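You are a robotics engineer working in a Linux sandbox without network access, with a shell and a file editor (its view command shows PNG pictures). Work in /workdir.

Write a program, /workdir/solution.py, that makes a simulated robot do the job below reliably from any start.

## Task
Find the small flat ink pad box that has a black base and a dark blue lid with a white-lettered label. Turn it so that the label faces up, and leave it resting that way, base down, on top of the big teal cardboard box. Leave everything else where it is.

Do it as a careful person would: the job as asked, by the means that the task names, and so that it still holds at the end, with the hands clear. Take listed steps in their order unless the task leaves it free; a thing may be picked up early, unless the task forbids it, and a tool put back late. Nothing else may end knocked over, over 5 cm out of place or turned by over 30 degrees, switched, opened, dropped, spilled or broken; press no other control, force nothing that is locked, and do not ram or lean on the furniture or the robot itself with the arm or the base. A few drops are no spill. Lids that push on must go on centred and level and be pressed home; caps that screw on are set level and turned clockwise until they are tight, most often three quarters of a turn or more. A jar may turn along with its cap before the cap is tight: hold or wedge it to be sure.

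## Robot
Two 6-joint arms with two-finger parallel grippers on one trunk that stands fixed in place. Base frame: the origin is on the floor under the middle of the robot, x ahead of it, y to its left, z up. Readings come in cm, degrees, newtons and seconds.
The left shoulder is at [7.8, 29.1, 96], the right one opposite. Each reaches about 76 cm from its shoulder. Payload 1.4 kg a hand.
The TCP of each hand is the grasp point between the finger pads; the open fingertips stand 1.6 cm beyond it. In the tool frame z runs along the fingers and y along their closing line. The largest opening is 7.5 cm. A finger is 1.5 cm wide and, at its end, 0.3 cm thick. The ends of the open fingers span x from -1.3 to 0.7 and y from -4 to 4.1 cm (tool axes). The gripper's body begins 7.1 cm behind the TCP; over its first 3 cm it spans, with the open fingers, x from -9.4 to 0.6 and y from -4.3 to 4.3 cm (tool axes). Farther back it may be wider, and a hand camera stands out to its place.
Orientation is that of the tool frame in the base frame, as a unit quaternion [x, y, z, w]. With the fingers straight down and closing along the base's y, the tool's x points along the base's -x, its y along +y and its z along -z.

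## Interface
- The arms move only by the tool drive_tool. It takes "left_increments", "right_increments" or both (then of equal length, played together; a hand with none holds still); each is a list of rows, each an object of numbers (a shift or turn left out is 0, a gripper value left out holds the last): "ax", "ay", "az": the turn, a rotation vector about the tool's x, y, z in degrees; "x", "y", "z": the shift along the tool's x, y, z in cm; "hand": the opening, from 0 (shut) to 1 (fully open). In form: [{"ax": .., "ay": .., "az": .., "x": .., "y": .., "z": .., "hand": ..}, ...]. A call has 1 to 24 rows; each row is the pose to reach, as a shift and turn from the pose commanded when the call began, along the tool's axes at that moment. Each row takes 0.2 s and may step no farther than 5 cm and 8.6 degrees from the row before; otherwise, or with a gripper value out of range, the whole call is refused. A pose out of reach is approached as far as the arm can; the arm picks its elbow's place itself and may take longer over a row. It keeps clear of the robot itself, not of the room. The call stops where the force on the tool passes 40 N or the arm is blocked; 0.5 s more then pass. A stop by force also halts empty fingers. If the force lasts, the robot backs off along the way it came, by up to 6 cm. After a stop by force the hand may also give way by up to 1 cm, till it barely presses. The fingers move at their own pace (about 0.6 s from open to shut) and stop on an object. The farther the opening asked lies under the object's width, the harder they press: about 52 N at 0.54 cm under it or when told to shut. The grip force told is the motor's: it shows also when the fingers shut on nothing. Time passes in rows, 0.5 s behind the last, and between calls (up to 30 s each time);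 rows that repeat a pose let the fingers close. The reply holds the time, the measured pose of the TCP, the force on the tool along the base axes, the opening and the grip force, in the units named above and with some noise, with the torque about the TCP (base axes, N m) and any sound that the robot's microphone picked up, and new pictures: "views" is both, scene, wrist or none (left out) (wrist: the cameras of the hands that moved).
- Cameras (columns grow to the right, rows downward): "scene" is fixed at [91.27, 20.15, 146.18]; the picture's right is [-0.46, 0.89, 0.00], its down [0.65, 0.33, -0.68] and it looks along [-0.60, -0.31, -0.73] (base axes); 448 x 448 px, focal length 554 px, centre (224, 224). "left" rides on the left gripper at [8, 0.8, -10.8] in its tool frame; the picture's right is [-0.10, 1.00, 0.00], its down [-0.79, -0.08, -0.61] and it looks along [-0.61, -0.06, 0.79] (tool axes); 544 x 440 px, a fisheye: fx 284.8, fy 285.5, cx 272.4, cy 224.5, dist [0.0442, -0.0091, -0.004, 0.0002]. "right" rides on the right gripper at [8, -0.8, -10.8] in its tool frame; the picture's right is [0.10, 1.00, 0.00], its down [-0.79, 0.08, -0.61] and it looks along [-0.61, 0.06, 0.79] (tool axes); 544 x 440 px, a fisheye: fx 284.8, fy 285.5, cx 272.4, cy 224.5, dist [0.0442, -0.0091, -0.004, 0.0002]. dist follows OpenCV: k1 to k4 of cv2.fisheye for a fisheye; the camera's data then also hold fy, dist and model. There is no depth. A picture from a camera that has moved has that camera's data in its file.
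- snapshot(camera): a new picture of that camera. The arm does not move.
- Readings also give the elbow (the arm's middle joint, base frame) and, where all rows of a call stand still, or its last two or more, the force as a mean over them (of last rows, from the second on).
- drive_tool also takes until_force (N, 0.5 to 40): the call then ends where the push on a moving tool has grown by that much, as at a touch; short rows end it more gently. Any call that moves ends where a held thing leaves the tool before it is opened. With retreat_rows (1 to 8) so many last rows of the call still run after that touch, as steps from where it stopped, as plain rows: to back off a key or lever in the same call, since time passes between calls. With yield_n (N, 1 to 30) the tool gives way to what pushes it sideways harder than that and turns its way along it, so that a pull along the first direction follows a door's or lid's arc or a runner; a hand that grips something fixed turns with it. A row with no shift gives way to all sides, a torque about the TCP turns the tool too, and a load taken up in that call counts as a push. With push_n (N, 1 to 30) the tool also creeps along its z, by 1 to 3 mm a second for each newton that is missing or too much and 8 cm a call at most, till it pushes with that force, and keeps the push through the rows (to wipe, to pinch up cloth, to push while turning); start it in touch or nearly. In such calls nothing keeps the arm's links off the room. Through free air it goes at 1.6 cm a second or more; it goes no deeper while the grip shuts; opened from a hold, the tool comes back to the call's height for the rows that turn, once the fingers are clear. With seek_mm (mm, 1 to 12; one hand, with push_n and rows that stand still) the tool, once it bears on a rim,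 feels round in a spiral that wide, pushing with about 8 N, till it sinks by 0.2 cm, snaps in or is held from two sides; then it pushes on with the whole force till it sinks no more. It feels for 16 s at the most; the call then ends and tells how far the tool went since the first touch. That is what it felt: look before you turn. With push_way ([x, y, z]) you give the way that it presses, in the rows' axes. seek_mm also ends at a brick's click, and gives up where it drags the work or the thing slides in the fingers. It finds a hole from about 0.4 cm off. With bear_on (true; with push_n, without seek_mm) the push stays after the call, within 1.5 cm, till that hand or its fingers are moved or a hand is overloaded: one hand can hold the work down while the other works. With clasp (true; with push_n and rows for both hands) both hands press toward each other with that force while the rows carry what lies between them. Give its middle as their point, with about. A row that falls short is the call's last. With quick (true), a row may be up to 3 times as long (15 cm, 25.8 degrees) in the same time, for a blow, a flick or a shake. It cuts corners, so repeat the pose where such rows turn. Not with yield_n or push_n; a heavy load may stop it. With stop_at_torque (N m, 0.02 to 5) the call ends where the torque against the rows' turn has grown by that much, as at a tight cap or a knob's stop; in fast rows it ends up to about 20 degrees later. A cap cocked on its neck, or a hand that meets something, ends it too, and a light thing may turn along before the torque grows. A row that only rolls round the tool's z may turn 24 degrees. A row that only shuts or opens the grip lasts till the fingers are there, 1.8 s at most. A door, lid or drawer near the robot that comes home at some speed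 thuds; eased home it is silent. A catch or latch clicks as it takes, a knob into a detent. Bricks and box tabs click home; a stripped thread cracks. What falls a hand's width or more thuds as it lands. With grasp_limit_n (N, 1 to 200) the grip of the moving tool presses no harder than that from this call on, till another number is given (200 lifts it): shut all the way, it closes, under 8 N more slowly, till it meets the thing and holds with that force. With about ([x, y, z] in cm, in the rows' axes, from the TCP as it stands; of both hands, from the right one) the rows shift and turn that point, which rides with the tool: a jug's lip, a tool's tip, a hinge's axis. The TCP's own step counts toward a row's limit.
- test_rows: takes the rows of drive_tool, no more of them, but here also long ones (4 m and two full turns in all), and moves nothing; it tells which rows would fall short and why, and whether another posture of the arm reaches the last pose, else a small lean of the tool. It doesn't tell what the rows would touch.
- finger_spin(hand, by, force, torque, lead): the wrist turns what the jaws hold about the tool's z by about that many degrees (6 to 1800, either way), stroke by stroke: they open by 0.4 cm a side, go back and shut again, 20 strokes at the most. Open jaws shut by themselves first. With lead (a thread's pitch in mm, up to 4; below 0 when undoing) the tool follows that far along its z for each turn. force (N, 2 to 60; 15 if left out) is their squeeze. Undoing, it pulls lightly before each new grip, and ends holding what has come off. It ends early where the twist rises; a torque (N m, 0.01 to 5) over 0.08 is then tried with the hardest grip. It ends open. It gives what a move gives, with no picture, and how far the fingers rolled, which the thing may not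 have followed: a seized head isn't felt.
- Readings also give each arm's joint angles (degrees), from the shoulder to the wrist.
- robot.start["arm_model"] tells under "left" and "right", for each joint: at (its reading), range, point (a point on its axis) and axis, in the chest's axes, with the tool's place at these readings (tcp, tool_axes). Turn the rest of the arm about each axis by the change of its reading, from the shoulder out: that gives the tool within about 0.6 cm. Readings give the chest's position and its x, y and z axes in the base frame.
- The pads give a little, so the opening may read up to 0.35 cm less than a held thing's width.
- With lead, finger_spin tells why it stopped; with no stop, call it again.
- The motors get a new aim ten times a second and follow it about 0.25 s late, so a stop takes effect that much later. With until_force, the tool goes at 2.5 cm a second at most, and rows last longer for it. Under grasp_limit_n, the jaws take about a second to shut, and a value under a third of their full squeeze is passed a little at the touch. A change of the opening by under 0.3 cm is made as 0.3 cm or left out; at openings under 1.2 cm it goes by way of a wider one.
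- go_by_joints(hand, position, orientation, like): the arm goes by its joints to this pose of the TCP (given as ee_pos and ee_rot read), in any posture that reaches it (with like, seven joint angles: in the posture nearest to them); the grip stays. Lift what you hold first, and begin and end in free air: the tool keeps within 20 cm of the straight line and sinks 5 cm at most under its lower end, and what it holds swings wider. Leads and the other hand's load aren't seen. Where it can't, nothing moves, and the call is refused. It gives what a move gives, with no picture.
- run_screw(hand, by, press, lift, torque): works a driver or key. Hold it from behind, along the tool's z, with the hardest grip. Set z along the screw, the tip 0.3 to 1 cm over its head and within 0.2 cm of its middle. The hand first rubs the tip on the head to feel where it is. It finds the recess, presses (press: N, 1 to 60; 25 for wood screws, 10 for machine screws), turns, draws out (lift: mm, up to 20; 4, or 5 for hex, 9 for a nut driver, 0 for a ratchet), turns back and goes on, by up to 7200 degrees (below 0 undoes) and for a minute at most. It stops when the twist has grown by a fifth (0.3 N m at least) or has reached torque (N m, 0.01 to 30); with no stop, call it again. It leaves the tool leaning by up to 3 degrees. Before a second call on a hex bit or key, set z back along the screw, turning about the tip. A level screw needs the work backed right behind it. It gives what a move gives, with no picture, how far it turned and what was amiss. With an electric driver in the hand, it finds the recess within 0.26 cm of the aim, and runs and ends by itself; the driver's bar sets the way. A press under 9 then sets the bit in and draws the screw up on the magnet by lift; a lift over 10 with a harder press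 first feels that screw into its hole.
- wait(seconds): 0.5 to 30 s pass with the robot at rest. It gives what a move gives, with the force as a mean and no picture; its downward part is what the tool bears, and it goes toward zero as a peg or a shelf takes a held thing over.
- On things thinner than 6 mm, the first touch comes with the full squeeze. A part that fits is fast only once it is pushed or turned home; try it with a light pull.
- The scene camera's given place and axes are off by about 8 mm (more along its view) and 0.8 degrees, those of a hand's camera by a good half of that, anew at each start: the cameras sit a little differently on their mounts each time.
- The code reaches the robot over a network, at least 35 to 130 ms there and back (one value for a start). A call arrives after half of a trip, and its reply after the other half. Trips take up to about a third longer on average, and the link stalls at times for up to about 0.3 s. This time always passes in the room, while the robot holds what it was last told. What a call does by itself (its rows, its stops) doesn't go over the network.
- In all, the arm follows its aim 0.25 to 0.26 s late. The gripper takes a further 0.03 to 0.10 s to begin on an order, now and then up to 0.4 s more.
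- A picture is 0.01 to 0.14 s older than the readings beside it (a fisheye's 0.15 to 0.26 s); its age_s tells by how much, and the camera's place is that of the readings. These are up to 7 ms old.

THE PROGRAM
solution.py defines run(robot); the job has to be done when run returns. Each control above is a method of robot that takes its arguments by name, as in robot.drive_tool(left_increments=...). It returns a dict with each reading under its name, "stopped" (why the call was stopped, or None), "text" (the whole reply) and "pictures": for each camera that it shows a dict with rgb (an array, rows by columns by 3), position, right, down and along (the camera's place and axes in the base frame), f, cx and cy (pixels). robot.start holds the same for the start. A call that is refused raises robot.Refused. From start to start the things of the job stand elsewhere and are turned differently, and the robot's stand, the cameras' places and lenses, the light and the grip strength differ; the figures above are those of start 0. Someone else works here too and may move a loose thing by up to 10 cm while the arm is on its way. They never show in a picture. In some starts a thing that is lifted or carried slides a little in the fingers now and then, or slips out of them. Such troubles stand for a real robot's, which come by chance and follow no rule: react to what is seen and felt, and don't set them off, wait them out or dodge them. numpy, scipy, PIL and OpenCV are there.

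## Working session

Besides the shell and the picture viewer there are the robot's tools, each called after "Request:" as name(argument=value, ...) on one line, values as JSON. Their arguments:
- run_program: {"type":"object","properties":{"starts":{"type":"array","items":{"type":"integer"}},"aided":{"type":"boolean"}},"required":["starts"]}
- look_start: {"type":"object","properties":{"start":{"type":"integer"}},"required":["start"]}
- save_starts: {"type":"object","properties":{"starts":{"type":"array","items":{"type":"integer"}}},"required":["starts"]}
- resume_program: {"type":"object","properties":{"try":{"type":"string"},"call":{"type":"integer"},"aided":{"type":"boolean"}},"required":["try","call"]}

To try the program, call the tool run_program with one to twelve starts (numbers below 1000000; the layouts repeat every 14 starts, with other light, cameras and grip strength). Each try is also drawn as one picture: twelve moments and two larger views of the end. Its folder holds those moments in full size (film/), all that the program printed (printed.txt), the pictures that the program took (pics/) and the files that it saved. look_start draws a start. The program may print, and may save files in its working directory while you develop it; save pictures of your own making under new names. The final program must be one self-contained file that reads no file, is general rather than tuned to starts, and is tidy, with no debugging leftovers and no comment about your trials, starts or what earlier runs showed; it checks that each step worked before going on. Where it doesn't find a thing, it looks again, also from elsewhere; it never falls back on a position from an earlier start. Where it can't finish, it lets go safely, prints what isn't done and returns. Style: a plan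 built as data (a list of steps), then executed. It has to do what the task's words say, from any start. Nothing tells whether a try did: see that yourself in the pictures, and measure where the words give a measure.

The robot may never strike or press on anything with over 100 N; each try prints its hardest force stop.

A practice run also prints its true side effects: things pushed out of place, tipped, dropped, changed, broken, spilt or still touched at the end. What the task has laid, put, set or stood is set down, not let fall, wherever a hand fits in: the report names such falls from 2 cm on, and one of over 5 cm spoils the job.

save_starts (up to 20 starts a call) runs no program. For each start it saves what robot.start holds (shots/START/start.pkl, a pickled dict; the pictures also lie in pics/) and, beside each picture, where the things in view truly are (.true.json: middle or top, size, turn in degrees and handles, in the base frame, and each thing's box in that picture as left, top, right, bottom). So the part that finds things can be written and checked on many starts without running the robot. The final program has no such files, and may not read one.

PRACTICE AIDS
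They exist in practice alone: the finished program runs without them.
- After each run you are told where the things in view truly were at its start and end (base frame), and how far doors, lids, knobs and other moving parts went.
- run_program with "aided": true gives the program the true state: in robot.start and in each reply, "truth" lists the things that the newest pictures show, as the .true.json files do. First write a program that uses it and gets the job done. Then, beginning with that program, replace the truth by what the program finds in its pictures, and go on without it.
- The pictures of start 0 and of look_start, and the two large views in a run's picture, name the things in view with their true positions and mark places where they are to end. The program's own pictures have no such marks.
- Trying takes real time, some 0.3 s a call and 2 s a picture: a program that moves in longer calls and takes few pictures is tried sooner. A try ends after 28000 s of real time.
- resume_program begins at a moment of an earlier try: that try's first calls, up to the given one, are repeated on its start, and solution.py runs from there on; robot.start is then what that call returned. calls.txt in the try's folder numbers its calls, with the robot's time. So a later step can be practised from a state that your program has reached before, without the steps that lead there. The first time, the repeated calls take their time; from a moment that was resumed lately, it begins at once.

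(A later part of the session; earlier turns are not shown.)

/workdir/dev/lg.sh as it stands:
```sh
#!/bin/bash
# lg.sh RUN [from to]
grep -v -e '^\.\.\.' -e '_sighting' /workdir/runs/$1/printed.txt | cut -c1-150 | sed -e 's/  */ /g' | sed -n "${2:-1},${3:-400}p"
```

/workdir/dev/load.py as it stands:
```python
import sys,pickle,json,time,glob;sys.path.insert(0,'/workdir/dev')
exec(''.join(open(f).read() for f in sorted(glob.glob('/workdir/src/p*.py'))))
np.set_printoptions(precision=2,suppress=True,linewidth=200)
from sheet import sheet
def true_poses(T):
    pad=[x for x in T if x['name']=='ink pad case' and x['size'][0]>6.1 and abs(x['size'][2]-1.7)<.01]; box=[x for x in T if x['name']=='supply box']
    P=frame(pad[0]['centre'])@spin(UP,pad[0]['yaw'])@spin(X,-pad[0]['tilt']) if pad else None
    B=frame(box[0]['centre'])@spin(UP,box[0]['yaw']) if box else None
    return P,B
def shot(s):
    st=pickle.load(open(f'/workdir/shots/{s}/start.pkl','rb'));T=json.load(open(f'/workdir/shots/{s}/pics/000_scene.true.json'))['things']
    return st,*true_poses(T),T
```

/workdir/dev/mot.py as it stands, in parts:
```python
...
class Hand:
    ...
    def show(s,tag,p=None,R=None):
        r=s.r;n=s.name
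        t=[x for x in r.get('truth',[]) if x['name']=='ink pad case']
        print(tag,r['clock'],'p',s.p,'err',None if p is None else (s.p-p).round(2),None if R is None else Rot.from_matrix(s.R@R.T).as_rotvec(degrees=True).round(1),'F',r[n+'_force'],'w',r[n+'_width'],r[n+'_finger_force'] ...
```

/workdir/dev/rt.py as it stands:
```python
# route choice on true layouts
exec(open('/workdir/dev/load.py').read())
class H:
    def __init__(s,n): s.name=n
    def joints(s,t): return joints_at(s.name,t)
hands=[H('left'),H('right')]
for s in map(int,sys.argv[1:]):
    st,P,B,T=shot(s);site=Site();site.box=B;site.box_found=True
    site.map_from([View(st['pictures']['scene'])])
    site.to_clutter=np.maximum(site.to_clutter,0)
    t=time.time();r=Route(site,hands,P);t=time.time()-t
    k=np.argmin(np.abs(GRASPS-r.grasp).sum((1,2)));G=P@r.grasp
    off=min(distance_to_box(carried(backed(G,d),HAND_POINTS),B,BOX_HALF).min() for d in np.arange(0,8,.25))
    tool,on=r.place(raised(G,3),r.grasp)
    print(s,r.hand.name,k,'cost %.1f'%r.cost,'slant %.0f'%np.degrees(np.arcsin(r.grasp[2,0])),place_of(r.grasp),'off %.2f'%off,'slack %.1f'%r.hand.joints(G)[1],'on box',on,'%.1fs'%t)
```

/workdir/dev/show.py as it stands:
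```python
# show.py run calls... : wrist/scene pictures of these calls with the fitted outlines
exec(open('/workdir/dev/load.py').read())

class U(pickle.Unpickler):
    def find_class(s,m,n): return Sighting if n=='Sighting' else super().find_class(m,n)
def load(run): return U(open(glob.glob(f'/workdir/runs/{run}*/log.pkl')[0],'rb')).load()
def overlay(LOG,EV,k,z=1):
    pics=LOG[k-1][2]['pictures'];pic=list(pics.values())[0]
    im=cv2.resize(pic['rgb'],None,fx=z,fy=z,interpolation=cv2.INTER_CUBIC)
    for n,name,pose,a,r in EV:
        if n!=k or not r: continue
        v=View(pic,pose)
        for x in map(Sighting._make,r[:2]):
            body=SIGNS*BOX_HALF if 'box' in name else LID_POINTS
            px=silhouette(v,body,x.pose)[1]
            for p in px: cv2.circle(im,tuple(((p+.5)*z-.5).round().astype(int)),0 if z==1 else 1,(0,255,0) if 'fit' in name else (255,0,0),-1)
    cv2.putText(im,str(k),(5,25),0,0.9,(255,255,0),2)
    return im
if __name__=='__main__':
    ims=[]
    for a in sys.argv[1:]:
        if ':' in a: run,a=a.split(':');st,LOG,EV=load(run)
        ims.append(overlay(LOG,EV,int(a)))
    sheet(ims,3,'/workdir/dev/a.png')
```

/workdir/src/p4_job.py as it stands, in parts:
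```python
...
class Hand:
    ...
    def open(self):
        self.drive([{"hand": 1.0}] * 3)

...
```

```bash
cd /workdir && dev/lg.sh 010_start24; dev/lg.sh 010_start18 | tail -28
```

```text
find the box and the pad
 4 fit_box 0.65 [51.5 -2.7 78.2] tilt 3.3 yaw 93 | true [50.5, -1.8, 79.5] 0 94
 6 fit_box 0.83 [50.4 -1.5 78.3] tilt 2.9 yaw 93 | true [50.5, -1.8, 79.5] 0 94
 6 fit_pad 1.00 [62. 5.3 76.6] tilt 80.5 yaw 43 | true [61.8, 6.1, 77.2] 83 45
choose a hand and a grasp
 route left sag [-1.2 3. -0.1] cost 15.0 slant 42 span 6.2 stops 5760 table 74.3 6.7s
come near the pad
 8 fit_pad 1.00 [62.1 5.6 76.9] tilt 82.1 yaw 42 | true [61.8, 6.1, 77.2] 83 45
line up with the pad
 slide [1.37 0.66 2.87] miss [ 0.69 -0.01 0.22] 1.0 22.5
 10 fit_pad 1.00 [62.1 5.7 77. ] tilt 82.2 yaw 42 | true [61.8, 6.1, 77.2] 83 45
come close to the pad
 slide [-0.68 0.06 1.93] miss [ 0.1 0.18 -0.11] 0.3 24.6
 12 fit_pad 1.00 [62.1 5.5 77.1] tilt 82.1 yaw 42 | true [61.8, 6.1, 77.2] 83 45
put the fingers round the pad
 slide [-0.17 -0.29 2.94] miss [-0.31 0.16 -0.13] 0.8 27.0
 14 fit_pad 0.94 [62.2 5.6 77.1] tilt 81.8 yaw 42 | true [61.8, 6.1, 77.2] 83 45
grip the pad
 15 ['grasp_limit_n'] 29.8 [62.15, 6.02, 79.19] 6.32 28.4 [0.3, 1.0, 1.6]
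lift the pad
 slide [-1.94 -0.52 -3.73] miss [ 1.49 -0.22 1.21] 2.0 31.6
 17 fit_pad 0.96 [61.2 6.3 79.4] tilt 81.3 yaw 42 | true [60.6, 6.5, 79.4] 82 45
carry the pad over its place
 place True [50.3 -2.1 84.4] tilt 0.0 yaw 105 on box [0. 0. 0.9] slack 10.6 gap 17.7 134 grasp [-0.1 1.99 0.78] slant 42
 20 fit_pad 1.00 [50.4 -1.9 89.6] tilt 1.2 yaw 107 | true [50.1, -1.3, 89.8] 5 110
 20 fit_box 0.90 [49.8 -3.1 79.1] tilt 2.8 yaw 89 | true [50.3, -2.6, 79.5] 0 92
 place True [50.4 -1.9 84.8] tilt 5.0 yaw 113 on box [1.2 0. 1.1] slack 18.4 gap 0.3 7 grasp [-0.11 2.02 0.61] slant 41
lower the pad
 place True [50.4 -1.9 84.8] tilt 5.0 yaw 113 on box [1.2 0. 1.1] slack 18.4 gap 2.7 7 grasp [-0.11 2.02 0.61] slant 41
 slide [-1.83 -0.02 2.04] miss [ 0.66 0.06 -0.67] 1.3 43.7
 22 fit_pad 1.00 [50.2 -1.9 87.9] tilt 6.1 yaw 118 | true [49.8, -1.4, 88.0] 7 121
 22 fit_box 0.97 [50.4 -3.1 79.3] tilt 1.6 yaw 89 | true [50.3, -2.6, 79.5] 0 92
 place True [50.6 -1.9 84.8] tilt 5.0 yaw 113 on box [ 1.2 -0. 1. ] slack 10.5 gap 1.0 11 grasp [-0.04 1.76 0.58] slant 41
 slide [-0.1 0.15 0.94] miss [-0.11 0.09 -0.06] 0.4 46.6
 24 fit_pad 1.00 [50.5 -2.1 86.9] tilt 4.9 yaw 113 | true [50.1, -1.6, 87.0] 4 116
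 24 fit_box 1.00 [50.6 -3.1 79.3] tilt 0.5 yaw 89 | true [50.3, -2.6, 79.5] 0 92
 place True [50.7 -1.9 84.8] tilt 5.0 yaw 113 on box [1.2 0. 1. ] slack 10.5 gap 0.3 1 grasp [-0.06 1.76 0.54] slant 41
set the pad down
 25 ['push_n', 'push_way'] 50.9 [49.25, -3.01, 85.7] 6.12 26.3 [2.7, -4.7, 2.6]
 26 fit_pad 1.00 [50.8 -2.3 85.1] tilt 3.9 yaw 113 | true [50.4, -1.9, 85.1] 3 117
let go and withdraw
 slide [ 3.05 -0.04 -3.97] miss [-1.71 -0.4 2.07] 2.8 55.0
find the box and the pad
 31 fit_box 0.96 [51.9 -4. 79.6] tilt 2.1 yaw 89 | true [50.5, -2.8, 79.5] 0 93
 33 fit_box 0.79 [51.2 -3.5 79. ] tilt 3.0 yaw 90 | true [50.5, -2.8, 79.5] 0 93
 33 fit_pad 1.00 [50.1 -2.6 84.3] tilt 1.3 yaw 113 | true [50.4, -1.8, 84.8] 0 116
draw the hands clear
Done: the ink pad lies label up on the teal box.
calls 35 clock [74.4]
grip the pad
 17 ['grasp_limit_n'] 30.4 [64.84, 9.54, 77.68] 6.14 27.2 [-7.7, 2.3, 1.0]
lift the pad
 slide [-2.1 0.02 -3.64] miss [ 1.26 -0.31 1.05] 1.7 32.2
 19 fit_pad 1.00 [64.5 9.4 79.4] tilt 82.4 yaw 46 | true [64.0, 9.8, 79.5] 81 45
carry the pad over its place
 place True [57.4 -5.6 85.1] tilt 10.0 yaw 113 on box [-1.2 -0. 1.4] slack 4.5 gap 20.2 125 grasp [-0.02 0.49 1.15] slant 40
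 22 fit_pad 1.00 [57.9 -5.3 90.3] tilt 11.1 yaw 114 | true [57.8, -5.1, 89.9] 12 113
 22 fit_box 0.84 [57.8 -4. 79.8] tilt 0.3 yaw 54 | true [57.6, -3.9, 79.5] 0 53
 place True [57. -5. 85.7] tilt 10.0 yaw 114 on box [-1.2 0. 1.4] slack 5.2 gap 0.9 1 grasp [-0.05 0.88 1.18] slant 40
lower the pad
 place True [57. -5. 85.7] tilt 10.0 yaw 114 on box [-1.2 0. 1.4] slack 5.2 gap 2.8 1 grasp [-0.05 0.88 1.18] slant 40
 slide [-2.05 -1.05 1.5 ] miss [-0.27 -0.3 0.37] 1.3 43.8
 24 fit_pad 1.00 [57. -4.7 87.2] tilt 9.5 yaw 114 | true [56.9, -4.5, 86.7] 10 113
 24 fit_box 0.98 [57.7 -4. 79.9] tilt 0.6 yaw 54 | true [57.6, -3.9, 79.5] 0 53
 place True [57. -5.1 85.7] tilt 10.0 yaw 114 on box [-1.2 0. 1.4] slack 5.2 gap 0.6 1 grasp [-0.05 0.88 1.14] slant 40
set the pad down
 25 ['push_n', 'push_way'] 48.0 [56.57, -5.26, 86.86] 6.14 28.0 [0.0, -0.2, 3.9]
 26 fit_pad 0.99 [57.5 -5.1 85.8] tilt 12.6 yaw 114 | true [57.4, -4.9, 85.4] 12 113
let go and withdraw
 slide [ 3.21 1.03 -3.7 ] miss [-1.81 -0.94 1.81] 3.1 52.4
find the box and the pad
 31 fit_box 0.92 [58.5 -4. 79.2] tilt 0.7 yaw 54 | true [57.6, -3.7, 79.5] 0 54
 34 fit_box 0.97 [57.6 -4.4 77.8] tilt 2.6 yaw 55 | true [57.6, -3.7, 79.5] 0 54
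 34 fit_pad 1.00 [58.4 -4.7 83.3] tilt 1.6 yaw 114 | true [57.4, -4.8, 84.8] 0 114
draw the hands clear
Done: the ink pad lies label up on the teal box.
calls 35 clock [78.9]
```

View /workdir/runs/010_start24/film.png

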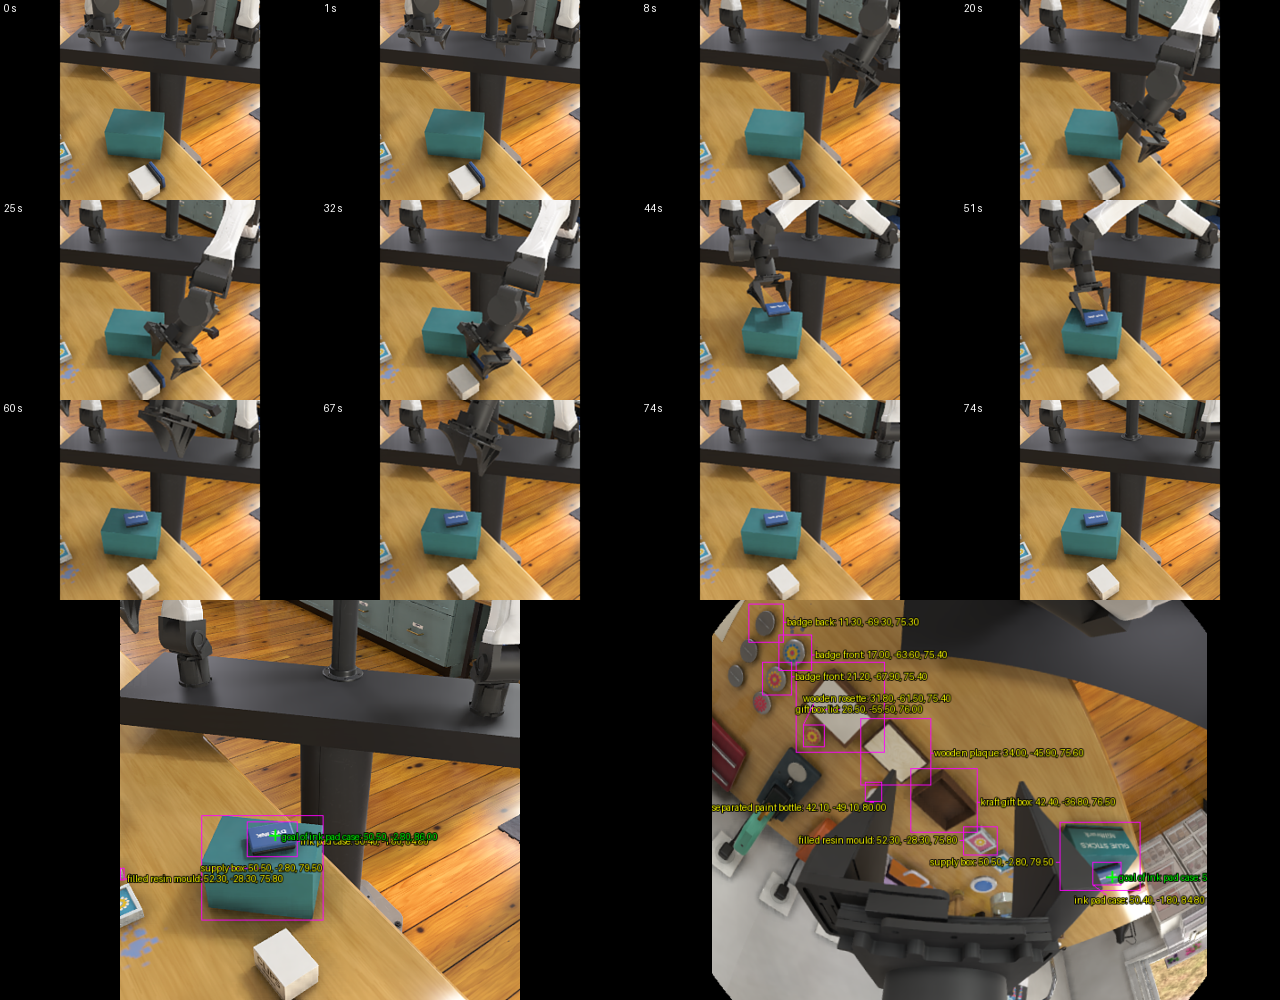

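```bash
cd /workdir && cat > dev/tr.py <<'E'
# tr.py run : truth of box/pad/clip per call
exec(open('/workdir/dev/show.py').read().split("if __name__")[0])
for run in sys.argv[1:]:
    st,LOG,EV=load(run);print(run)
    for k,(n,kw,r) in enumerate(LOG,1):
        T=r.get('truth')
        if not T or not r.get('pictures'): continue
        print(k,[(x['name'][:4],x['centre'],round(x['yaw']),x['tilt']) for x in T if x['name'] in('supply box','clip box') or (x['name']=='ink pad case' and x['centre'][2]>75.9)])
E
python dev/tr.py 010_start24 010_start38 | cut -c1-170; python dev/show.py 010_start24:12 14 17 010_start38:12 14 17
```

```text
010_start24
1 [('ink ', [61.8, 6.1, 77.2], 45, 83), ('supp', [50.5, -1.8, 79.5], -86, 0), ('clip', [64.3, 3.6, 76.7], 45, 0)]
4 [('ink ', [61.8, 6.1, 77.2], 45, 83), ('supp', [50.5, -1.8, 79.5], -86, 0), ('clip', [64.3, 3.6, 76.7], 45, 0)]
6 [('ink ', [61.8, 6.1, 77.2], 45, 83), ('supp', [50.5, -1.8, 79.5], -86, 0), ('clip', [64.3, 3.6, 76.7], 45, 0)]
8 [('ink ', [61.8, 6.1, 77.2], 45, 83), ('supp', [50.5, -1.8, 79.5], -86, 0), ('clip', [64.3, 3.6, 76.7], 45, 0)]
10 [('ink ', [61.8, 6.1, 77.2], 45, 83), ('supp', [50.5, -1.8, 79.5], -86, 0), ('clip', [64.3, 3.6, 76.7], 45, 0)]
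12 [('ink ', [61.8, 6.1, 77.2], 45, 83), ('supp', [50.5, -1.8, 79.5], -86, 0), ('clip', [64.3, 3.6, 76.7], 45, 0)]
14 [('ink ', [61.8, 6.1, 77.2], 45, 83), ('supp', [50.3, -2.6, 79.5], -88, 0), ('clip', [64.3, 3.6, 76.7], 45, 0)]
17 [('ink ', [60.6, 6.5, 79.4], 45, 82), ('supp', [50.3, -2.6, 79.5], -88, 0), ('clip', [64.1, 3.3, 76.7], 48, 0)]
20 [('ink ', [50.1, -1.3, 89.8], -70, 5), ('supp', [50.3, -2.6, 79.5], -88, 0), ('clip', [64.1, 3.3, 76.7], 48, 0)]
22 [('ink ', [49.8, -1.4, 88.0], -59, 7), ('supp', [50.3, -2.6, 79.5], -88, 0), ('clip', [64.1, 3.3, 76.7], 48, 0)]
24 [('ink ', [50.1, -1.6, 87.0], -64, 4), ('supp', [50.3, -2.6, 79.5], -88, 0), ('clip', [64.1, 3.3, 76.7], 48, 0)]
26 [('ink ', [50.4, -1.9, 85.1], -63, 3), ('supp', [50.4, -2.7, 79.5], -87, 0), ('clip', [64.1, 3.3, 76.7], 48, 0)]
31 [('ink ', [50.4, -1.8, 84.8], -64, 0), ('supp', [50.5, -2.8, 79.5], -87, 0), ('clip', [64.1, 3.3, 76.7], 48, 0)]
33 [('ink ', [50.4, -1.8, 84.8], -64, 0), ('supp', [50.5, -2.8, 79.5], -87, 0), ('clip', [64.1, 3.3, 76.7], 48, 0)]
010_start38
1 [('ink ', [61.8, 6.1, 77.2], 45, 83), ('supp', [50.5, -1.8, 79.5], -86, 0), ('clip', [64.3, 3.6, 76.7], 45, 0)]
4 [('ink ', [61.8, 6.1, 77.2], 45, 83), ('supp', [50.5, -1.8, 79.5], -86, 0), ('clip', [64.3, 3.6, 76.7], 45, 0)]
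6 [('ink ', [61.8, 6.1, 77.2], 45, 83), ('supp', [50.5, -1.8, 79.5], -86, 0), ('clip', [64.3, 3.6, 76.7], 45, 0)]
8 [('ink ', [61.8, 6.1, 77.2], 45, 83), ('supp', [50.5, -1.8, 79.5], -86, 0), ('clip', [64.3, 3.6, 76.7], 45, 0)]
10 [('ink ', [61.8, 6.1, 77.2], 45, 83), ('supp', [50.5, -1.8, 79.5], -86, 0), ('clip', [64.3, 3.6, 76.7], 45, 0)]
12 [('ink ', [61.8, 6.1, 77.2], 45, 83), ('supp', [50.5, -1.9, 79.5], -86, 0), ('clip', [64.3, 3.6, 76.7], 45, 0)]
14 [('ink ', [61.8, 6.1, 77.2], 45, 83), ('supp', [50.3, -2.7, 79.5], -88, 0), ('clip', [64.3, 3.6, 76.7], 45, 0)]
17 [('ink ', [60.7, 6.6, 79.5], 44, 81), ('supp', [50.3, -2.7, 79.5], -88, 0), ('clip', [64.4, 3.5, 76.7], 45, 0)]
20 [('ink ', [49.5, -1.1, 90.5], -64, 3), ('supp', [50.3, -2.7, 79.5], -88, 0), ('clip', [64.4, 3.5, 76.7], 45, 0)]
22 [('ink ', [49.9, -1.9, 87.6], -65, 5), ('supp', [50.3, -2.7, 79.5], -88, 0), ('clip', [64.4, 3.5, 76.7], 45, 0)]
24 [('ink ', [50.0, -1.9, 85.3], -65, 5), ('supp', [50.3, -2.7, 79.5], -88, 0), ('clip', [64.4, 3.5, 76.7], 45, 0)]
29 [('ink ', [50.0, -1.8, 84.8], -65, 0), ('supp', [50.2, -2.5, 79.5], -88, 0), ('clip', [64.4, 3.5, 76.7], 45, 0)]
31 [('ink ', [50.0, -1.8, 84.8], -65, 0), ('supp', [50.2, -2.5, 79.5], -88, 0), ('clip', [64.4, 3.5, 76.7], 45, 0)]
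```

View /workdir/dev/a.png

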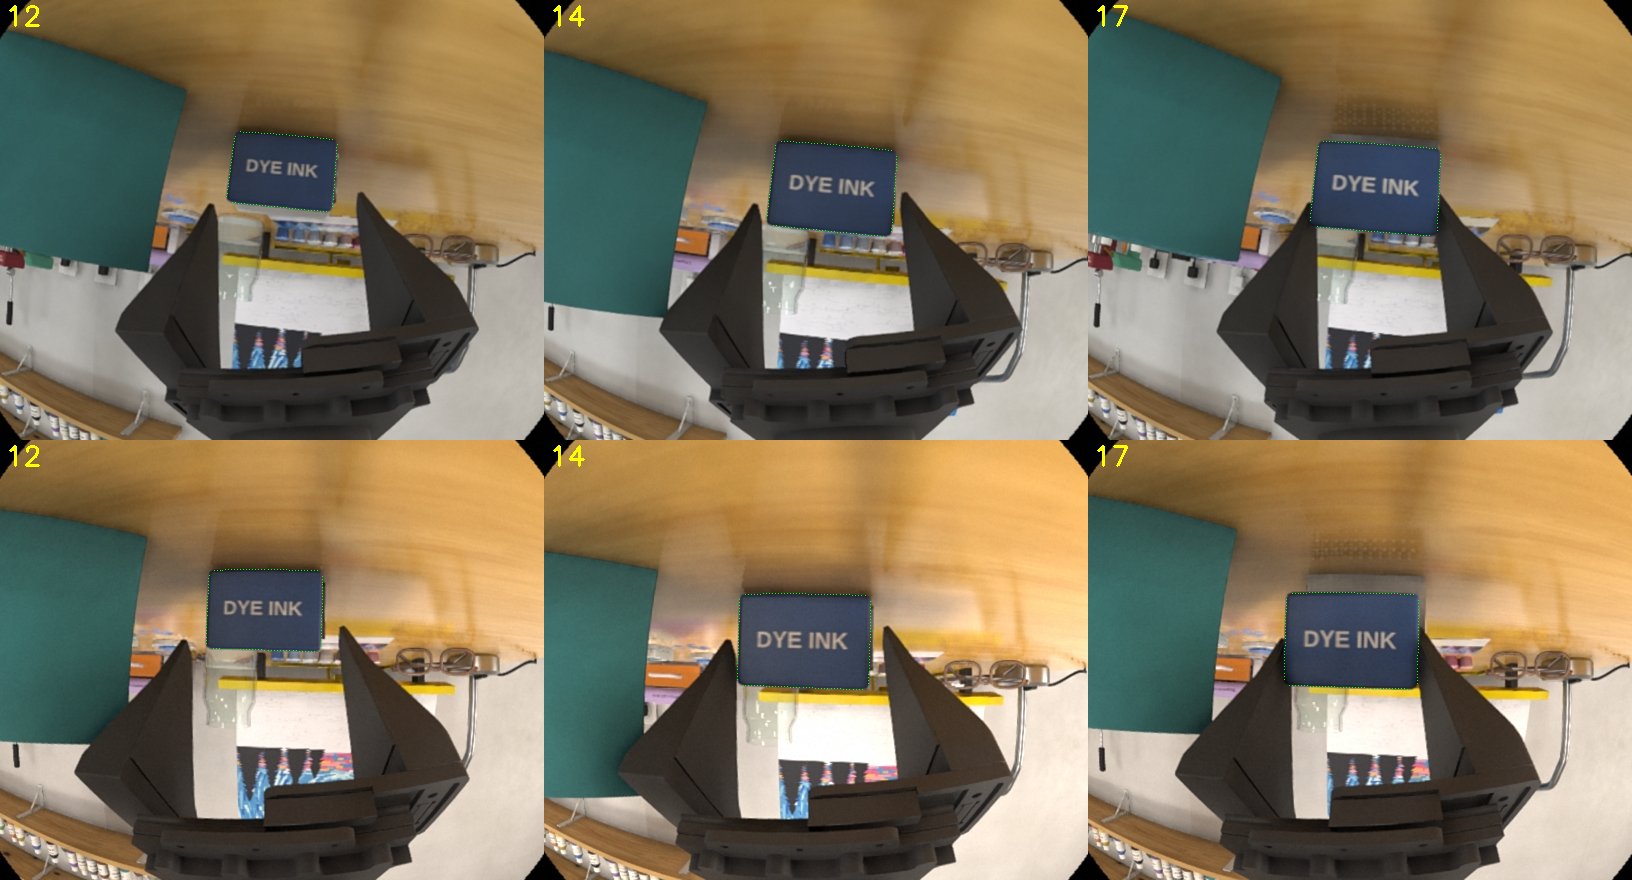

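Request:
run_program(starts=[100,101,102,103,104,105,106,107,109,110,111,113], aided=true)

```text
start 100: the program ran to its end; ended at 72 s after 33 calls; force stops 0; side effects: none; picture: runs/011_start100/film.png
truly, at the start (base frame, cm): ink pad case middle [65.4, 9.6, 77.2], turned 45.0 degrees; supply box middle [47.4, -7.7, 79.5], turned -107.0 degrees; kraft gift box middle [46.0, -33.2, 76.5], turned -135.0 degrees; filled resin mould middle [55.9, -24.7, 75.8], turned -135.0 degrees; ink pad case middle [67.8, 16.9, 75.8], turned -45.0 degrees; wooden plaque middle [37.5, -42.4, 75.6], turned -135.0 degrees; clip box middle [67.9, 7.1, 76.7], turned 45.0 degrees; filled resin mould middle [62.2, -18.4, 75.8], turned -135.0 degrees
truly, at the end (base frame, cm): ink pad case middle [47.9, -8.0, 84.8], turned -71.0 degrees; supply box middle [47.5, -7.6, 79.5], turned -107.0 degrees; gift box lid middle [30.1, -52.0, 76.0], turned -135.0 degrees; wooden plaque middle [37.5, -42.4, 75.6], turned -135.0 degrees; separated paint bottle middle [45.6, -45.6, 80.0], turned -135.0 degrees; badge front middle [20.5, -60.1, 75.4], turned -135.0 degrees; kraft gift box middle [46.0, -33.2, 76.5], turned -135.0 degrees; wooden rosette middle [35.4, -58.0, 75.4], turned -135.0 degrees; badge front middle [24.8, -64.3, 75.4], turned -135.0 degrees; separated paint bottle middle [52.3, -45.2, 80.0], turned -135.0 degrees; badge back middle [14.9, -65.8, 75.3], turned -135.0 degrees; badge front middle [29.0, -68.6, 75.4], turned -135.0 degrees; badge back middle [19.1, -70.0, 75.3], turned -135.0 degrees; glue gun trigger middle [48.0, -67.8, 84.2], slid to -0.0 (shut 0.0, open 1.4); glue gun base power switch middle [45.1, -64.9, 76.6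], turned to -7.0 degrees (shut -7.0, open 7.0)
truly, parts that move: glue gun trigger slides from 0 (shut) to 14 (open) mm: -0 at the start, -0 to -0 on the way, -0 at the end; glue gun base power switch turns from -7 (shut) to 7 (open) degrees: -7 at the start, -7 to -7 on the way, -7 at the end
...................................................................................................................................................................................................................................................................................................................................................................................................................................................................................................................................................................................................................................................................................................................................................................................................................................................................................................................................................................................................................................................................................................................................................................................................................................................................................................................................................................................................................................................................................................................................................................................................................................................................................................................................................................................................................................................................................................................................................................................................................................................................................................................................................................................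..........................................................................................................................................................................................................................................................................................................................................................................................
calls 33 clock [71.8]

start 101: the program ran to its end; ended at 73 s after 33 calls; force stops 0; side effects: none; picture: runs/011_start101/film.png
truly, at the start (base frame, cm): ink pad case middle [61.8, -1.0, 77.2], turned 45.0 degrees; supply box middle [51.2, -7.6, 79.5], turned 158.0 degrees; filled resin mould middle [52.3, -35.3, 75.8], turned -135.0 degrees; filled resin mould middle [58.7, -29.0, 75.8], turned -135.0 degrees; kraft gift box middle [42.4, -43.8, 76.5], turned -135.0 degrees; clip box middle [64.4, -3.5, 76.7], turned 45.0 degrees
truly, at the end (base frame, cm): ink pad case middle [50.2, -7.4, 84.8], turned -71.0 degrees; supply box middle [51.2, -7.5, 79.5], turned 157.0 degrees; wooden plaque middle [34.0, -53.0, 75.6], turned -135.0 degrees; kraft gift box middle [42.4, -43.8, 76.5], turned -135.0 degrees; separated paint bottle middle [42.1, -56.2, 80.0], turned -135.0 degrees; gift box lid middle [26.5, -62.6, 76.0], turned -135.0 degrees; filled resin mould middle [52.3, -35.3, 75.8], turned -135.0 degrees; separated paint bottle middle [48.8, -55.8, 80.0], turned -135.0 degrees; wooden rosette middle [31.8, -68.6, 75.4], turned -135.0 degrees; badge front middle [17.0, -70.7, 75.4], turned -135.0 degrees
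................................................................................................................................................................................................................................................................................................................................................................................................................................................................................................................................................................................................................................................................................................................................................................................................................................................................................................................................................................................................................................................................................................................................................................................................................................................................................................................................................................................................................................................................................................................................................................................................................................................................................................................................................................................................................................................................................................................................................................................................................................................................................................................................................................................................................................................................................................................................................................................................................................................................................................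.............................................................................
calls 33 clock [72.9]

start 102: the program ran to its end; ended at 80 s after 35 calls; force stops 0; side effects: none; picture: runs/011_start102/film.png
truly, at the start (base frame, cm): ink pad case middle [65.4, 9.6, 77.2], turned 45.0 degrees; supply box middle [57.6, -3.9, 79.5], turned 53.0 degrees; kraft gift box middle [46.0, -33.2, 76.5], turned -135.0 degrees; clip box middle [67.9, 7.1, 76.7], turned 45.0 degrees; filled resin mould middle [55.9, -24.7, 75.8], turned -135.0 degrees
truly, at the end (base frame, cm): ink pad case middle [57.7, -4.8, 84.8], turned -66.0 degrees; supply box middle [57.6, -3.9, 79.5], turned 53.0 degrees; wooden plaque middle [37.5, -42.4, 75.6], turned -135.0 degrees; gift box lid middle [30.1, -52.0, 76.0], turned -135.0 degrees; separated paint bottle middle [45.6, -45.6, 80.0], turned -135.0 degrees; kraft gift box middle [46.0, -33.2, 76.5], turned -135.0 degrees; badge front middle [20.5, -60.1, 75.4], turned -135.0 degrees; wooden rosette middle [35.4, -58.0, 75.4], turned -135.0 degrees; separated paint bottle middle [52.3, -45.3, 80.0], turned -135.0 degrees; badge front middle [24.7, -64.3, 75.4], turned -135.0 degrees; badge back middle [14.8, -65.8, 75.3], turned -135.0 degrees; badge front middle [29.0, -68.6, 75.4], turned -135.0 degrees; badge back middle [19.1, -70.0, 75.3], turned -135.0 degrees; filled resin mould middle [55.9, -24.7, 75.8], turned -135.0 degrees; glue gun trigger middle [48.0, -67.8, 84.2], slid to -0.0 (shut 0.0, open 1.4)
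truly, parts that move: glue gun trigger slides from 0 (shut) to 14 (open) mm: -0 at the start, -0 to -0 on the way, -0 at the end; glue gun base power switch turns from -7 (shut) to 7 (open) degrees: -7 at the start, -7 to -7 on the way, -7 at the end; resin lamp power switch turns from -7 (shut) to 7 (open) degrees: -7 at the start, -7 to -7 on the way, -7 at the end
............................................................................................................................................................................................................................................................................................................................................................................................................................................................................................................................................................................................................................................................................................................................................................................................................................................................................................................................................................................................................................................................................................................................................................................................................................................................................................................................................................................................................................................................................................................................................................................................................................................................................................................................................................................................................................................................................................................................................................................................................................................................................................................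.................................................................................................................................................................................................................................................................................................................................................................................................................................................................
calls 35 clock [79.8]

start 103: the program ran to its end; ended at 130 s after 62 calls; force stops 0; side effects: none; picture: runs/011_start103/film.png
truly, at the start (base frame, cm): ink pad case middle [65.4, 2.5, 77.2], turned 45.0 degrees; supply box middle [52.5, -18.2, 79.5], turned 62.0 degrees; kraft gift box middle [46.0, -40.3, 76.5], turned -135.0 degrees; filled resin mould middle [55.9, -31.8, 75.8], turned -135.0 degrees; wooden plaque middle [37.5, -49.5, 75.6], turned -135.0 degrees; separated paint bottle middle [45.6, -52.7, 80.0], turned -135.0 degrees; filled resin mould middle [62.2, -25.5, 75.8], turned -135.0 degrees; separated paint bottle middle [52.3, -52.3, 80.0], turned -135.0 degrees; gift box lid middle [30.1, -59.0, 76.0], turned -135.0 degrees
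truly, at the end (base frame, cm): ink pad case middle [52.6, -18.6, 84.8], turned -142.0 degrees; supply box middle [52.3, -18.5, 79.5], turned 62.0 degrees; wooden plaque middle [37.5, -49.5, 75.6], turned -135.0 degrees; gift box lid middle [30.1, -59.0, 76.0], turned -135.0 degrees; kraft gift box middle [46.0, -40.3, 76.5], turned -135.0 degrees; separated paint bottle middle [45.6, -52.7, 80.0], turned -135.0 degrees; separated paint bottle middle [52.3, -52.3, 80.0], turned -135.0 degrees; badge front middle [20.5, -67.2, 75.4], turned -135.0 degrees; wooden rosette middle [35.4, -65.1, 75.4], turned -135.0 degrees; filled resin mould middle [55.9, -31.8, 75.8], turned -135.0 degrees
truly, parts that move: resin lamp power switch turns from -7 (shut) to 7 (open) degrees: -7 at the start, -7 to -7 on the way, -7 at the end; resin lamp start button slides from 0 (shut) to 2 (open) mm: -0 at the start, -0 to -0 on the way, -0 at the end
...................................................................................................................................................................................................................................................................................................................................................................................................................................................................................................................................................................................................................................................................................................................................................................................................................................................................................................................................................................................................................................................................................................................................................................................................................................................................................................................................................................................................................................................................................................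.........................................................................................................................................................................................................................................................................................................................................................................................................................................................................................................................................................................................................................................................................................................................................................................................................................................................................................................................................................................................................................................................................
calls 62 clock [130.4]

start 104: the program ran to its end; ended at 73 s after 32 calls; force stops 0; side effects: none; picture: runs/011_start104/film.png
truly, at the start (base frame, cm): ink pad case middle [65.4, 9.6, 77.2], turned 45.0 degrees; supply box middle [44.3, -1.3, 79.5], turned 110.0 degrees; kraft gift box middle [46.0, -33.2, 76.5], turned -135.0 degrees; filled resin mould middle [55.9, -24.7, 75.8], turned -135.0 degrees; wooden plaque middle [37.5, -42.4, 75.6], turned -135.0 degrees; ink pad case middle [68.0, 17.1, 75.8], turned -45.0 degrees; filled resin mould middle [62.2, -18.4, 75.8], turned -135.0 degrees; clip box middle [67.9, 7.1, 76.7], turned 45.0 degrees; separated paint bottle middle [45.6, -45.6, 80.0], turned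 -135.0 degrees
truly, at the end (base frame, cm): ink pad case middle [44.6, -1.3, 84.8], turned -58.0 degrees; supply box middle [44.3, -1.3, 79.5], turned 110.0 degrees; gift box lid middle [30.1, -52.0, 76.0], turned -135.0 degrees; wooden plaque middle [37.5, -42.4, 75.6], turned -135.0 degrees; separated paint bottle middle [45.6, -45.6, 80.0], turned -135.0 degrees; badge front middle [20.5, -60.1, 75.4], turned -135.0 degrees; kraft gift box middle [46.0, -33.2, 76.5], turned -135.0 degrees; wooden rosette middle [35.4, -58.0, 75.4], turned -135.0 degrees; badge front middle [24.7, -64.3, 75.4], turned -135.0 degrees; separated paint bottle middle [52.3, -45.3, 80.0], turned -135.0 degrees; badge back middle [14.8, -65.8, 75.3], turned -135.0 degrees; badge front middle [29.0, -68.6, 75.4], turned -135.0 degrees; badge back middle [19.1, -70.0, 75.3], turned -135.0 degrees; glue gun trigger middle [48.0, -67.8, 84.2], slid to -0.0 (shut 0.0, open 1.4); glue gun base power switch middle [45.1, -64.9, 76.6], turned to -7.0 degrees (shut -7.0, open 7.0)
truly, parts that move: glue gun trigger slides from 0 (shut) to 14 (open) mm: -0 at the start, -0 to -0 on the way, -0 at the end; glue gun base power switch turns from -7 (shut) to 7 (open) degrees: -7 at the start, -7 to -7 on the way, -7 at the end
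................................................................................................................................................................................................................................................................................................................................................................................................................................................................................................................................................................................................................................................................................................................................................................................................................................................................................................................................................................................................................................................................................................................................................................................................................................................................................................................................................................................................................................................................................................................................................................................................................................................................................................................................................................................................................................................................................................................................................................................................................................................................................................................................................................................................................................................................................................................................................................................................................................................................................................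.............................................................................
calls 32 clock [72.6]

start 105: the program ran to its end; ended at 79 s after 37 calls; force stops 0; side effects: none; picture: runs/011_start105/film.png
truly, at the start (base frame, cm): ink pad case middle [58.3, 9.6, 77.2], turned 45.0 degrees; supply box middle [44.7, -6.9, 79.5], turned -4.0 degrees; kraft gift box middle [38.9, -33.2, 76.5], turned -135.0 degrees; filled resin mould middle [48.8, -24.7, 75.8], turned -135.0 degrees; clip box middle [60.8, 7.1, 76.7], turned 45.0 degrees; filled resin mould middle [55.2, -18.4, 75.8], turned -135.0 degrees; wooden plaque middle [30.4, -42.4, 75.6], turned -135.0 degrees; separated paint bottle middle [38.5, -45.6, 80.0], turned -135.0 degrees; separated paint bottle middle [45.3, -45.3, 80.0], turned -135.0 degrees
truly, at the end (base frame, cm): ink pad case middle [45.0, -7.5, 84.8], turned 165.0 degrees; supply box middle [44.5, -7.0, 79.5], turned -3.0 degrees; wooden plaque middle [30.4, -42.4, 75.6], turned -135.0 degrees; separated paint bottle middle [38.5, -45.6, 80.0], turned -135.0 degrees; gift box lid middle [23.0, -52.0, 76.0], turned -135.0 degrees; kraft gift box middle [38.9, -33.2, 76.5], turned -135.0 degrees; separated paint bottle middle [45.3, -45.3, 80.0], turned -135.0 degrees; wooden rosette middle [28.3, -58.0, 75.4], turned -135.0 degrees; badge front middle [13.4, -60.1, 75.4], turned -135.0 degrees; filled resin mould middle [48.8, -24.7, 75.8], turned -135.0 degrees; badge front middle [17.7, -64.3, 75.4], turned -135.0 degrees; glue gun trigger middle [40.9, -67.8, 84.2], slid to -0.0 (shut 0.0, open 1.4); paint shaker power switch middle [49.9, -57.7, 79.9], turned to -7.0 degrees (shut -7.0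, open 7.0); glue gun base power switch middle [38.0, -64.9, 76.6], turned to -7.0 degrees (shut -7.0, open 7.0); badge front middle [21.9, -68.6, 75.4], turned -135.0 degrees; badge back middle [7.8, -65.8, 75.3], turned -135.0 degrees
truly, parts that move: glue gun trigger slides from 0 (shut) to 14 (open) mm: -0 at the start, -0 to -0 on the way, -0 at the end; paint shaker power switch turns from -7 (shut) to 7 (open) degrees: -7 at the start, -7 to -7 on the way, -7 at the end; glue gun base power switch turns from -7 (shut) to 7 (open) degrees: -7 at the start, -7 to -7 on the way, -7 at the end
.............................................................................................................................................................................................................................................................................................................................................................................................................................................................................................................................................................................................................................................................................................................................................................................................................................................................................................................................................................................................................................................................................................................................................................................................................................................................................................................................................................................................................................................................................................................................................................................................................................................................................................................................................................................................................................................................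................................................................................................................................................................................................................................................................................................................................................................................................................................................................................................................................................................................................................................................................................................................
calls 37 clock [79.3]

start 106: the program ran to its end; ended at 74 s after 33 calls; force stops 0; side effects: none; picture: runs/011_start106/film.png
truly, at the start (base frame, cm): ink pad case middle [58.3, 2.5, 77.2], turned 45.0 degrees; supply box middle [46.5, -8.7, 79.5], turned 156.0 degrees; filled resin mould middle [48.8, -31.8, 75.8], turned -135.0 degrees; kraft gift box middle [38.9, -40.3, 76.5], turned -135.0 degrees; clip box middle [60.8, 0.0, 76.7], turned 45.0 degrees; filled resin mould middle [55.2, -25.5, 75.8], turned -135.0 degrees; wooden plaque middle [30.4, -49.5, 75.6], turned -135.0 degrees; separated paint bottle middle [38.5, -52.7, 80.0], turned -135.0 degrees
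truly, at the end (base frame, cm): ink pad case middle [46.4, -8.8, 84.8], turned -72.0 degrees; supply box middle [46.5, -8.5, 79.5], turned 156.0 degrees; wooden plaque middle [30.4, -49.5, 75.6], turned -135.0 degrees; kraft gift box middle [38.9, -40.3, 76.5], turned -135.0 degrees; separated paint bottle middle [38.5, -52.7, 80.0], turned -135.0 degrees; gift box lid middle [23.0, -59.0, 76.0], turned -135.0 degrees; separated paint bottle middle [45.3, -52.3, 80.0], turned -135.0 degrees; filled resin mould middle [48.8, -31.8, 75.8], turned -135.0 degrees; wooden rosette middle [28.3, -65.1, 75.4], turned -135.0 degrees; badge front middle [13.4, -67.2, 75.4], turned -135.0 degrees; filled resin mould middle [55.2, -25.5, 75.8], turned -135.0 degrees; badge front middle [17.7, -71.4, 75.4], turned -135.0 degrees; paint shaker power switch middle [49.9, -64.8, 79.9], turned to -7.0 degrees (shut -7.0, open 7.0)
truly, parts that move: paint shaker power switch turns from -7 (shut) to 7 (open) degrees: -7 at the start, -7 to -7 on the way, -7 at the end
............................................................................................................................................................................................................................................................................................................................................................................................................................................................................................................................................................................................................................................................................................................................................................................................................................................................................................................................................................................................................................................................................................................................................................................................................................................................................................................................................................................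.................................................................................................................................................................................................................................................................................................................................................................................................................................................................................................................................................................................................................................................................................................................................................................................................................................................................................................................................................................................................................................................................................................................................................................................................
calls 33 clock [74.3]

start 107: the program ran to its end; ended at 73 s after 33 calls; force stops 0; side effects: none; picture: runs/011_start107/film.png
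truly, at the start (base frame, cm): ink pad case middle [58.3, 9.6, 77.2], turned 45.0 degrees; supply box middle [46.5, -5.9, 79.5], turned 6.0 degrees; kraft gift box middle [38.9, -33.2, 76.5], turned -135.0 degrees; filled resin mould middle [48.8, -24.7, 75.8], turned -135.0 degrees; filled resin mould middle [55.2, -18.4, 75.8], turned -135.0 degrees; wooden plaque middle [30.4, -42.4, 75.6], turned -135.0 degrees; separated paint bottle middle [38.5, -45.6, 80.0], turned -135.0 degrees; separated paint bottle middle [45.3, -45.3, 80.0], turned -135.0 degrees; clip box middle [60.8, 7.1, 76.7], turned 45.0 degrees; paint dish middle [65.4, -20.9, 75.5], turned -45.0 degrees; ink pad case middle [63.7, 19.9, 75.8], turned -45.0 degrees; gift box lid middle [23.0, -52.0, 76.0], turned -135.0 degrees
truly, at the end (base frame, cm): ink pad case middle [46.7, -6.4, 84.8], turned -67.0 degrees; supply box middle [46.5, -5.9, 79.5], turned 5.0 degrees; wooden plaque middle [30.4, -42.4, 75.6], turned -135.0 degrees; separated paint bottle middle [38.5, -45.6, 80.0], turned -135.0 degrees; gift box lid middle [23.0, -52.0, 76.0], turned -135.0 degrees; kraft gift box middle [38.9, -33.2, 76.5], turned -135.0 degrees; separated paint bottle middle [45.3, -45.3, 80.0], turned -135.0 degrees; wooden rosette middle [28.3, -58.0, 75.4], turned -135.0 degrees; badge front middle [13.4, -60.1, 75.4], turned -135.0 degrees; badge front middle [17.7, -64.3, 75.4], turned -135.0 degrees; filled resin mould middle [48.8, -24.7, 75.8], turned -135.0 degrees; glue gun trigger middle [40.9, -67.8, 84.2], slid to -0.0 (shut 0.0, open 1.4); paint shaker power switch middle [49.9, -57.7, 79.9], turned to -7.0 degrees (shut -7.0, open 7.0); glue gun base power switch middle [38.0, -64.9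, 76.6], turned to -7.0 degrees (shut -7.0, open 7.0); badge front middle [21.9, -68.6, 75.4], turned -135.0 degrees; badge back middle [7.8, -65.8, 75.3], turned -135.0 degrees
truly, parts that move: glue gun trigger slides from 0 (shut) to 14 (open) mm: -0 at the start, -0 to -0 on the way, -0 at the end; paint shaker power switch turns from -7 (shut) to 7 (open) degrees: -7 at the start, -7 to -7 on the way, -7 at the end; glue gun base power switch turns from -7 (shut) to 7 (open) degrees: -7 at the start, -7 to -7 on the way, -7 at the end
........................................................................................................................................................................................................................................................................................................................................................................................................................................................................................................................................................................................................................................................................................................................................................................................................................................................................................................................................................................................................................................................................................................................................................................................................................................................................................................................................................................................................................................................................................................................................................................................................................................................................................................................................................................................................................................................................................................................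.....................................................................................................................................................................................................................................................................................................................................................................................................................................................................................................................................................................................................................................................
calls 33 clock [72.5]

start 109: the program ran to its end; ended at 115 s after 59 calls; force stops 0; side effects: none; picture: runs/011_start109/film.png
truly, at the start (base frame, cm): ink pad case middle [65.4, 9.6, 77.2], turned 45.0 degrees; supply box middle [46.8, -6.1, 79.5], turned -6.0 degrees; kraft gift box middle [46.0, -33.2, 76.5], turned -135.0 degrees; filled resin mould middle [55.9, -24.7, 75.8], turned -135.0 degrees; wooden plaque middle [37.5, -42.4, 75.6], turned -135.0 degrees; separated paint bottle middle [45.6, -45.6, 80.0], turned -135.0 degrees; filled resin mould middle [62.2, -18.4, 75.8], turned -135.0 degrees; separated paint bottle middle [52.3, -45.3, 80.0], turned -135.0 degrees; gift box lid middle [30.1, -52.0, 76.0], turned -135.0 degrees
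truly, at the end (base frame, cm): ink pad case middle [46.5, -6.6, 84.8], turned 163.0 degrees; supply box middle [46.7, -6.1, 79.5], turned -6.0 degrees; gift box lid middle [30.1, -52.0, 76.0], turned -135.0 degrees; wooden plaque middle [37.5, -42.4, 75.6], turned -135.0 degrees; separated paint bottle middle [45.6, -45.6, 80.0], turned -135.0 degrees; kraft gift box middle [46.0, -33.2, 76.5], turned -135.0 degrees; badge front middle [20.5, -60.1, 75.4], turned -135.0 degrees; wooden rosette middle [35.4, -58.0, 75.4], turned -135.0 degrees; separated paint bottle middle [52.3, -45.3, 80.0], turned -135.0 degrees; badge front middle [24.7, -64.3, 75.4], turned -135.0 degrees; badge back middle [14.8, -65.8, 75.3], turned -135.0 degrees; badge front middle [29.0, -68.6, 75.4], turned -135.0 degrees; badge back middle [19.1, -70.0, 75.3], turned -135.0 degrees; filled resin mould middle [55.9, -24.7, 75.8], turned -135.0 degrees; glue gun trigger middle [48.0, -67.8, 84.2], slid to -0.0 (shut 0.0, open 1.4)
truly, parts that move: glue gun trigger slides from 0 (shut) to 14 (open) mm: -0 at the start, -0 to -0 on the way, -0 at the end
.........................................................................................................................................................................................................................................................................................................................................................................................................................................................................................................................................................................................................................................................................................................................................................................................................................................................................................................................................................................................................................................................................................................................................................................................................................................................................................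...................................................................................................................................................................................................................................................................................................................................................................................................................................................................................................................................................................................................................................................................................................................................................................................................................................................................................................................................................................................................................................................................................................................................................................................................................................................................................
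calls 59 clock [114.7]

start 110: the program ran to its end; ended at 128 s after 60 calls; force stops 0; side effects: none; picture: runs/011_start110/film.png
truly, at the start (base frame, cm): ink pad case middle [65.4, 2.5, 77.2], turned 45.0 degrees; supply box middle [49.6, -15.1, 79.5], turned 143.0 degrees; kraft gift box middle [46.0, -40.3, 76.5], turned -135.0 degrees; filled resin mould middle [55.9, -31.8, 75.8], turned -135.0 degrees; clip box middle [67.9, 0.0, 76.7], turned 45.0 degrees; filled resin mould middle [62.2, -25.5, 75.8], turned -135.0 degrees; wooden plaque middle [37.5, -49.5, 75.6], turned -135.0 degrees
truly, at the end (base frame, cm): ink pad case middle [49.8, -14.9, 84.8], turned -143.0 degrees; supply box middle [49.6, -15.2, 79.5], turned 144.0 degrees; wooden plaque middle [37.5, -49.5, 75.6], turned -135.0 degrees; gift box lid middle [30.1, -59.0, 76.0], turned -135.0 degrees; kraft gift box middle [46.0, -40.3, 76.5], turned -135.0 degrees; separated paint bottle middle [45.6, -52.7, 80.0], turned -135.0 degrees; separated paint bottle middle [52.3, -52.3, 80.0], turned -135.0 degrees; badge front middle [20.5, -67.2, 75.4], turned -135.0 degrees; wooden rosette middle [35.4, -65.1, 75.4], turned -135.0 degrees; filled resin mould middle [55.9, -31.8, 75.8], turned -135.0 degrees; badge front middle [24.7, -71.4, 75.4], turned -135.0 degrees
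................................................................................................................................................................................................................................................................................................................................................................................................................................................................................................................................................................................................................................................................................................................................................................................................................................................................................................................................................................................................................................................................................................................................................................................................................................................................................................................................................................................................................................................................................................................................................................................................................................................................................................................................................................................................................................................................................................................................................................................................................................................................................................................................................................................................................................................................................................................................................................................................................................................................................................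............................................................................
calls 60 clock [127.6]

start 111: the program ran to its end; ended at 70 s after 32 calls; force stops 0; side effects: none; picture: runs/011_start111/film.png
truly, at the start (base frame, cm): ink pad case middle [61.8, 6.1, 77.2], turned 45.0 degrees; supply box middle [44.7, -0.7, 79.5], turned -119.0 degrees; kraft gift box middle [42.4, -36.8, 76.5], turned -135.0 degrees; filled resin mould middle [52.3, -28.3, 75.8], turned -135.0 degrees; filled resin mould middle [58.7, -21.9, 75.8], turned -135.0 degrees
truly, at the end (base frame, cm): ink pad case middle [45.0, -0.6, 84.8], turned -60.0 degrees; supply box middle [44.8, -0.7, 79.5], turned -119.0 degrees; wooden plaque middle [33.9, -46.0, 75.6], turned -135.0 degrees; gift box lid middle [26.5, -55.5, 76.0], turned -135.0 degrees; separated paint bottle middle [42.1, -49.1, 80.0], turned -135.0 degrees; kraft gift box middle [42.4, -36.8, 76.5], turned -135.0 degrees; separated paint bottle middle [48.8, -48.8, 80.0], turned -135.0 degrees; wooden rosette middle [31.8, -61.5, 75.4], turned -135.0 degrees; badge front middle [17.0, -63.6, 75.4], turned -135.0 degrees; filled resin mould middle [52.3, -28.3, 75.8], turned -135.0 degrees; badge front middle [21.2, -67.9, 75.4], turned -135.0 degrees; badge back middle [11.3, -69.3, 75.3], turned -135.0 degrees
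................................................................................................................................................................................................................................................................................................................................................................................................................................................................................................................................................................................................................................................................................................................................................................................................................................................................................................................................................................................................................................................................................................................................................................................................................................................................................................................................................................................................................................................................................................................................................................................................................................................................................................................................................................................................................................................................................................................................................................................................................................................................................................................................................................................................................................................................................................................................................................................................................................................................................................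.............................................................................
calls 32 clock [70.4]

start 113: the program ran to its end; ended at 123 s after 58 calls; force stops 0; side effects: none; picture: runs/011_start113/film.png
truly, at the start (base frame, cm): ink pad case middle [64.4, 13.0, 77.2], turned 90.0 degrees; supply box middle [58.9, -11.8, 79.5], turned -31.0 degrees; ink pad case middle [61.0, 28.0, 75.8], turned 0.0 degrees; clip box middle [68.0, 13.0, 76.7], turned 90.0 degrees
truly, at the end (base frame, cm): ink pad case middle [59.0, -11.5, 84.8], turned -7.0 degrees; supply box middle [58.6, -11.7, 79.5], turned -31.0 degrees
truly, parts that move: gooseneck lamp power switch turns from -7 (shut) to 7 (open) degrees: -7 at the start, -7 to -7 on the way, -7 at the end
..........................................................................................................................................................................................................................................................................................................................................................................................................................................................................................................................................................................................................................................................................................................................................................................................................................................................................................................................................................................................................................................................................................................................................................................................................................................................................................................................................................................................................................................................................................................................................................................................................................................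..................................................................................................................................................................................................................................................................................................................................................................................................................................................................................................................................................................................................................................................................................................................................................................................................................................................................................................................................
calls 58 clock [123.0]
```

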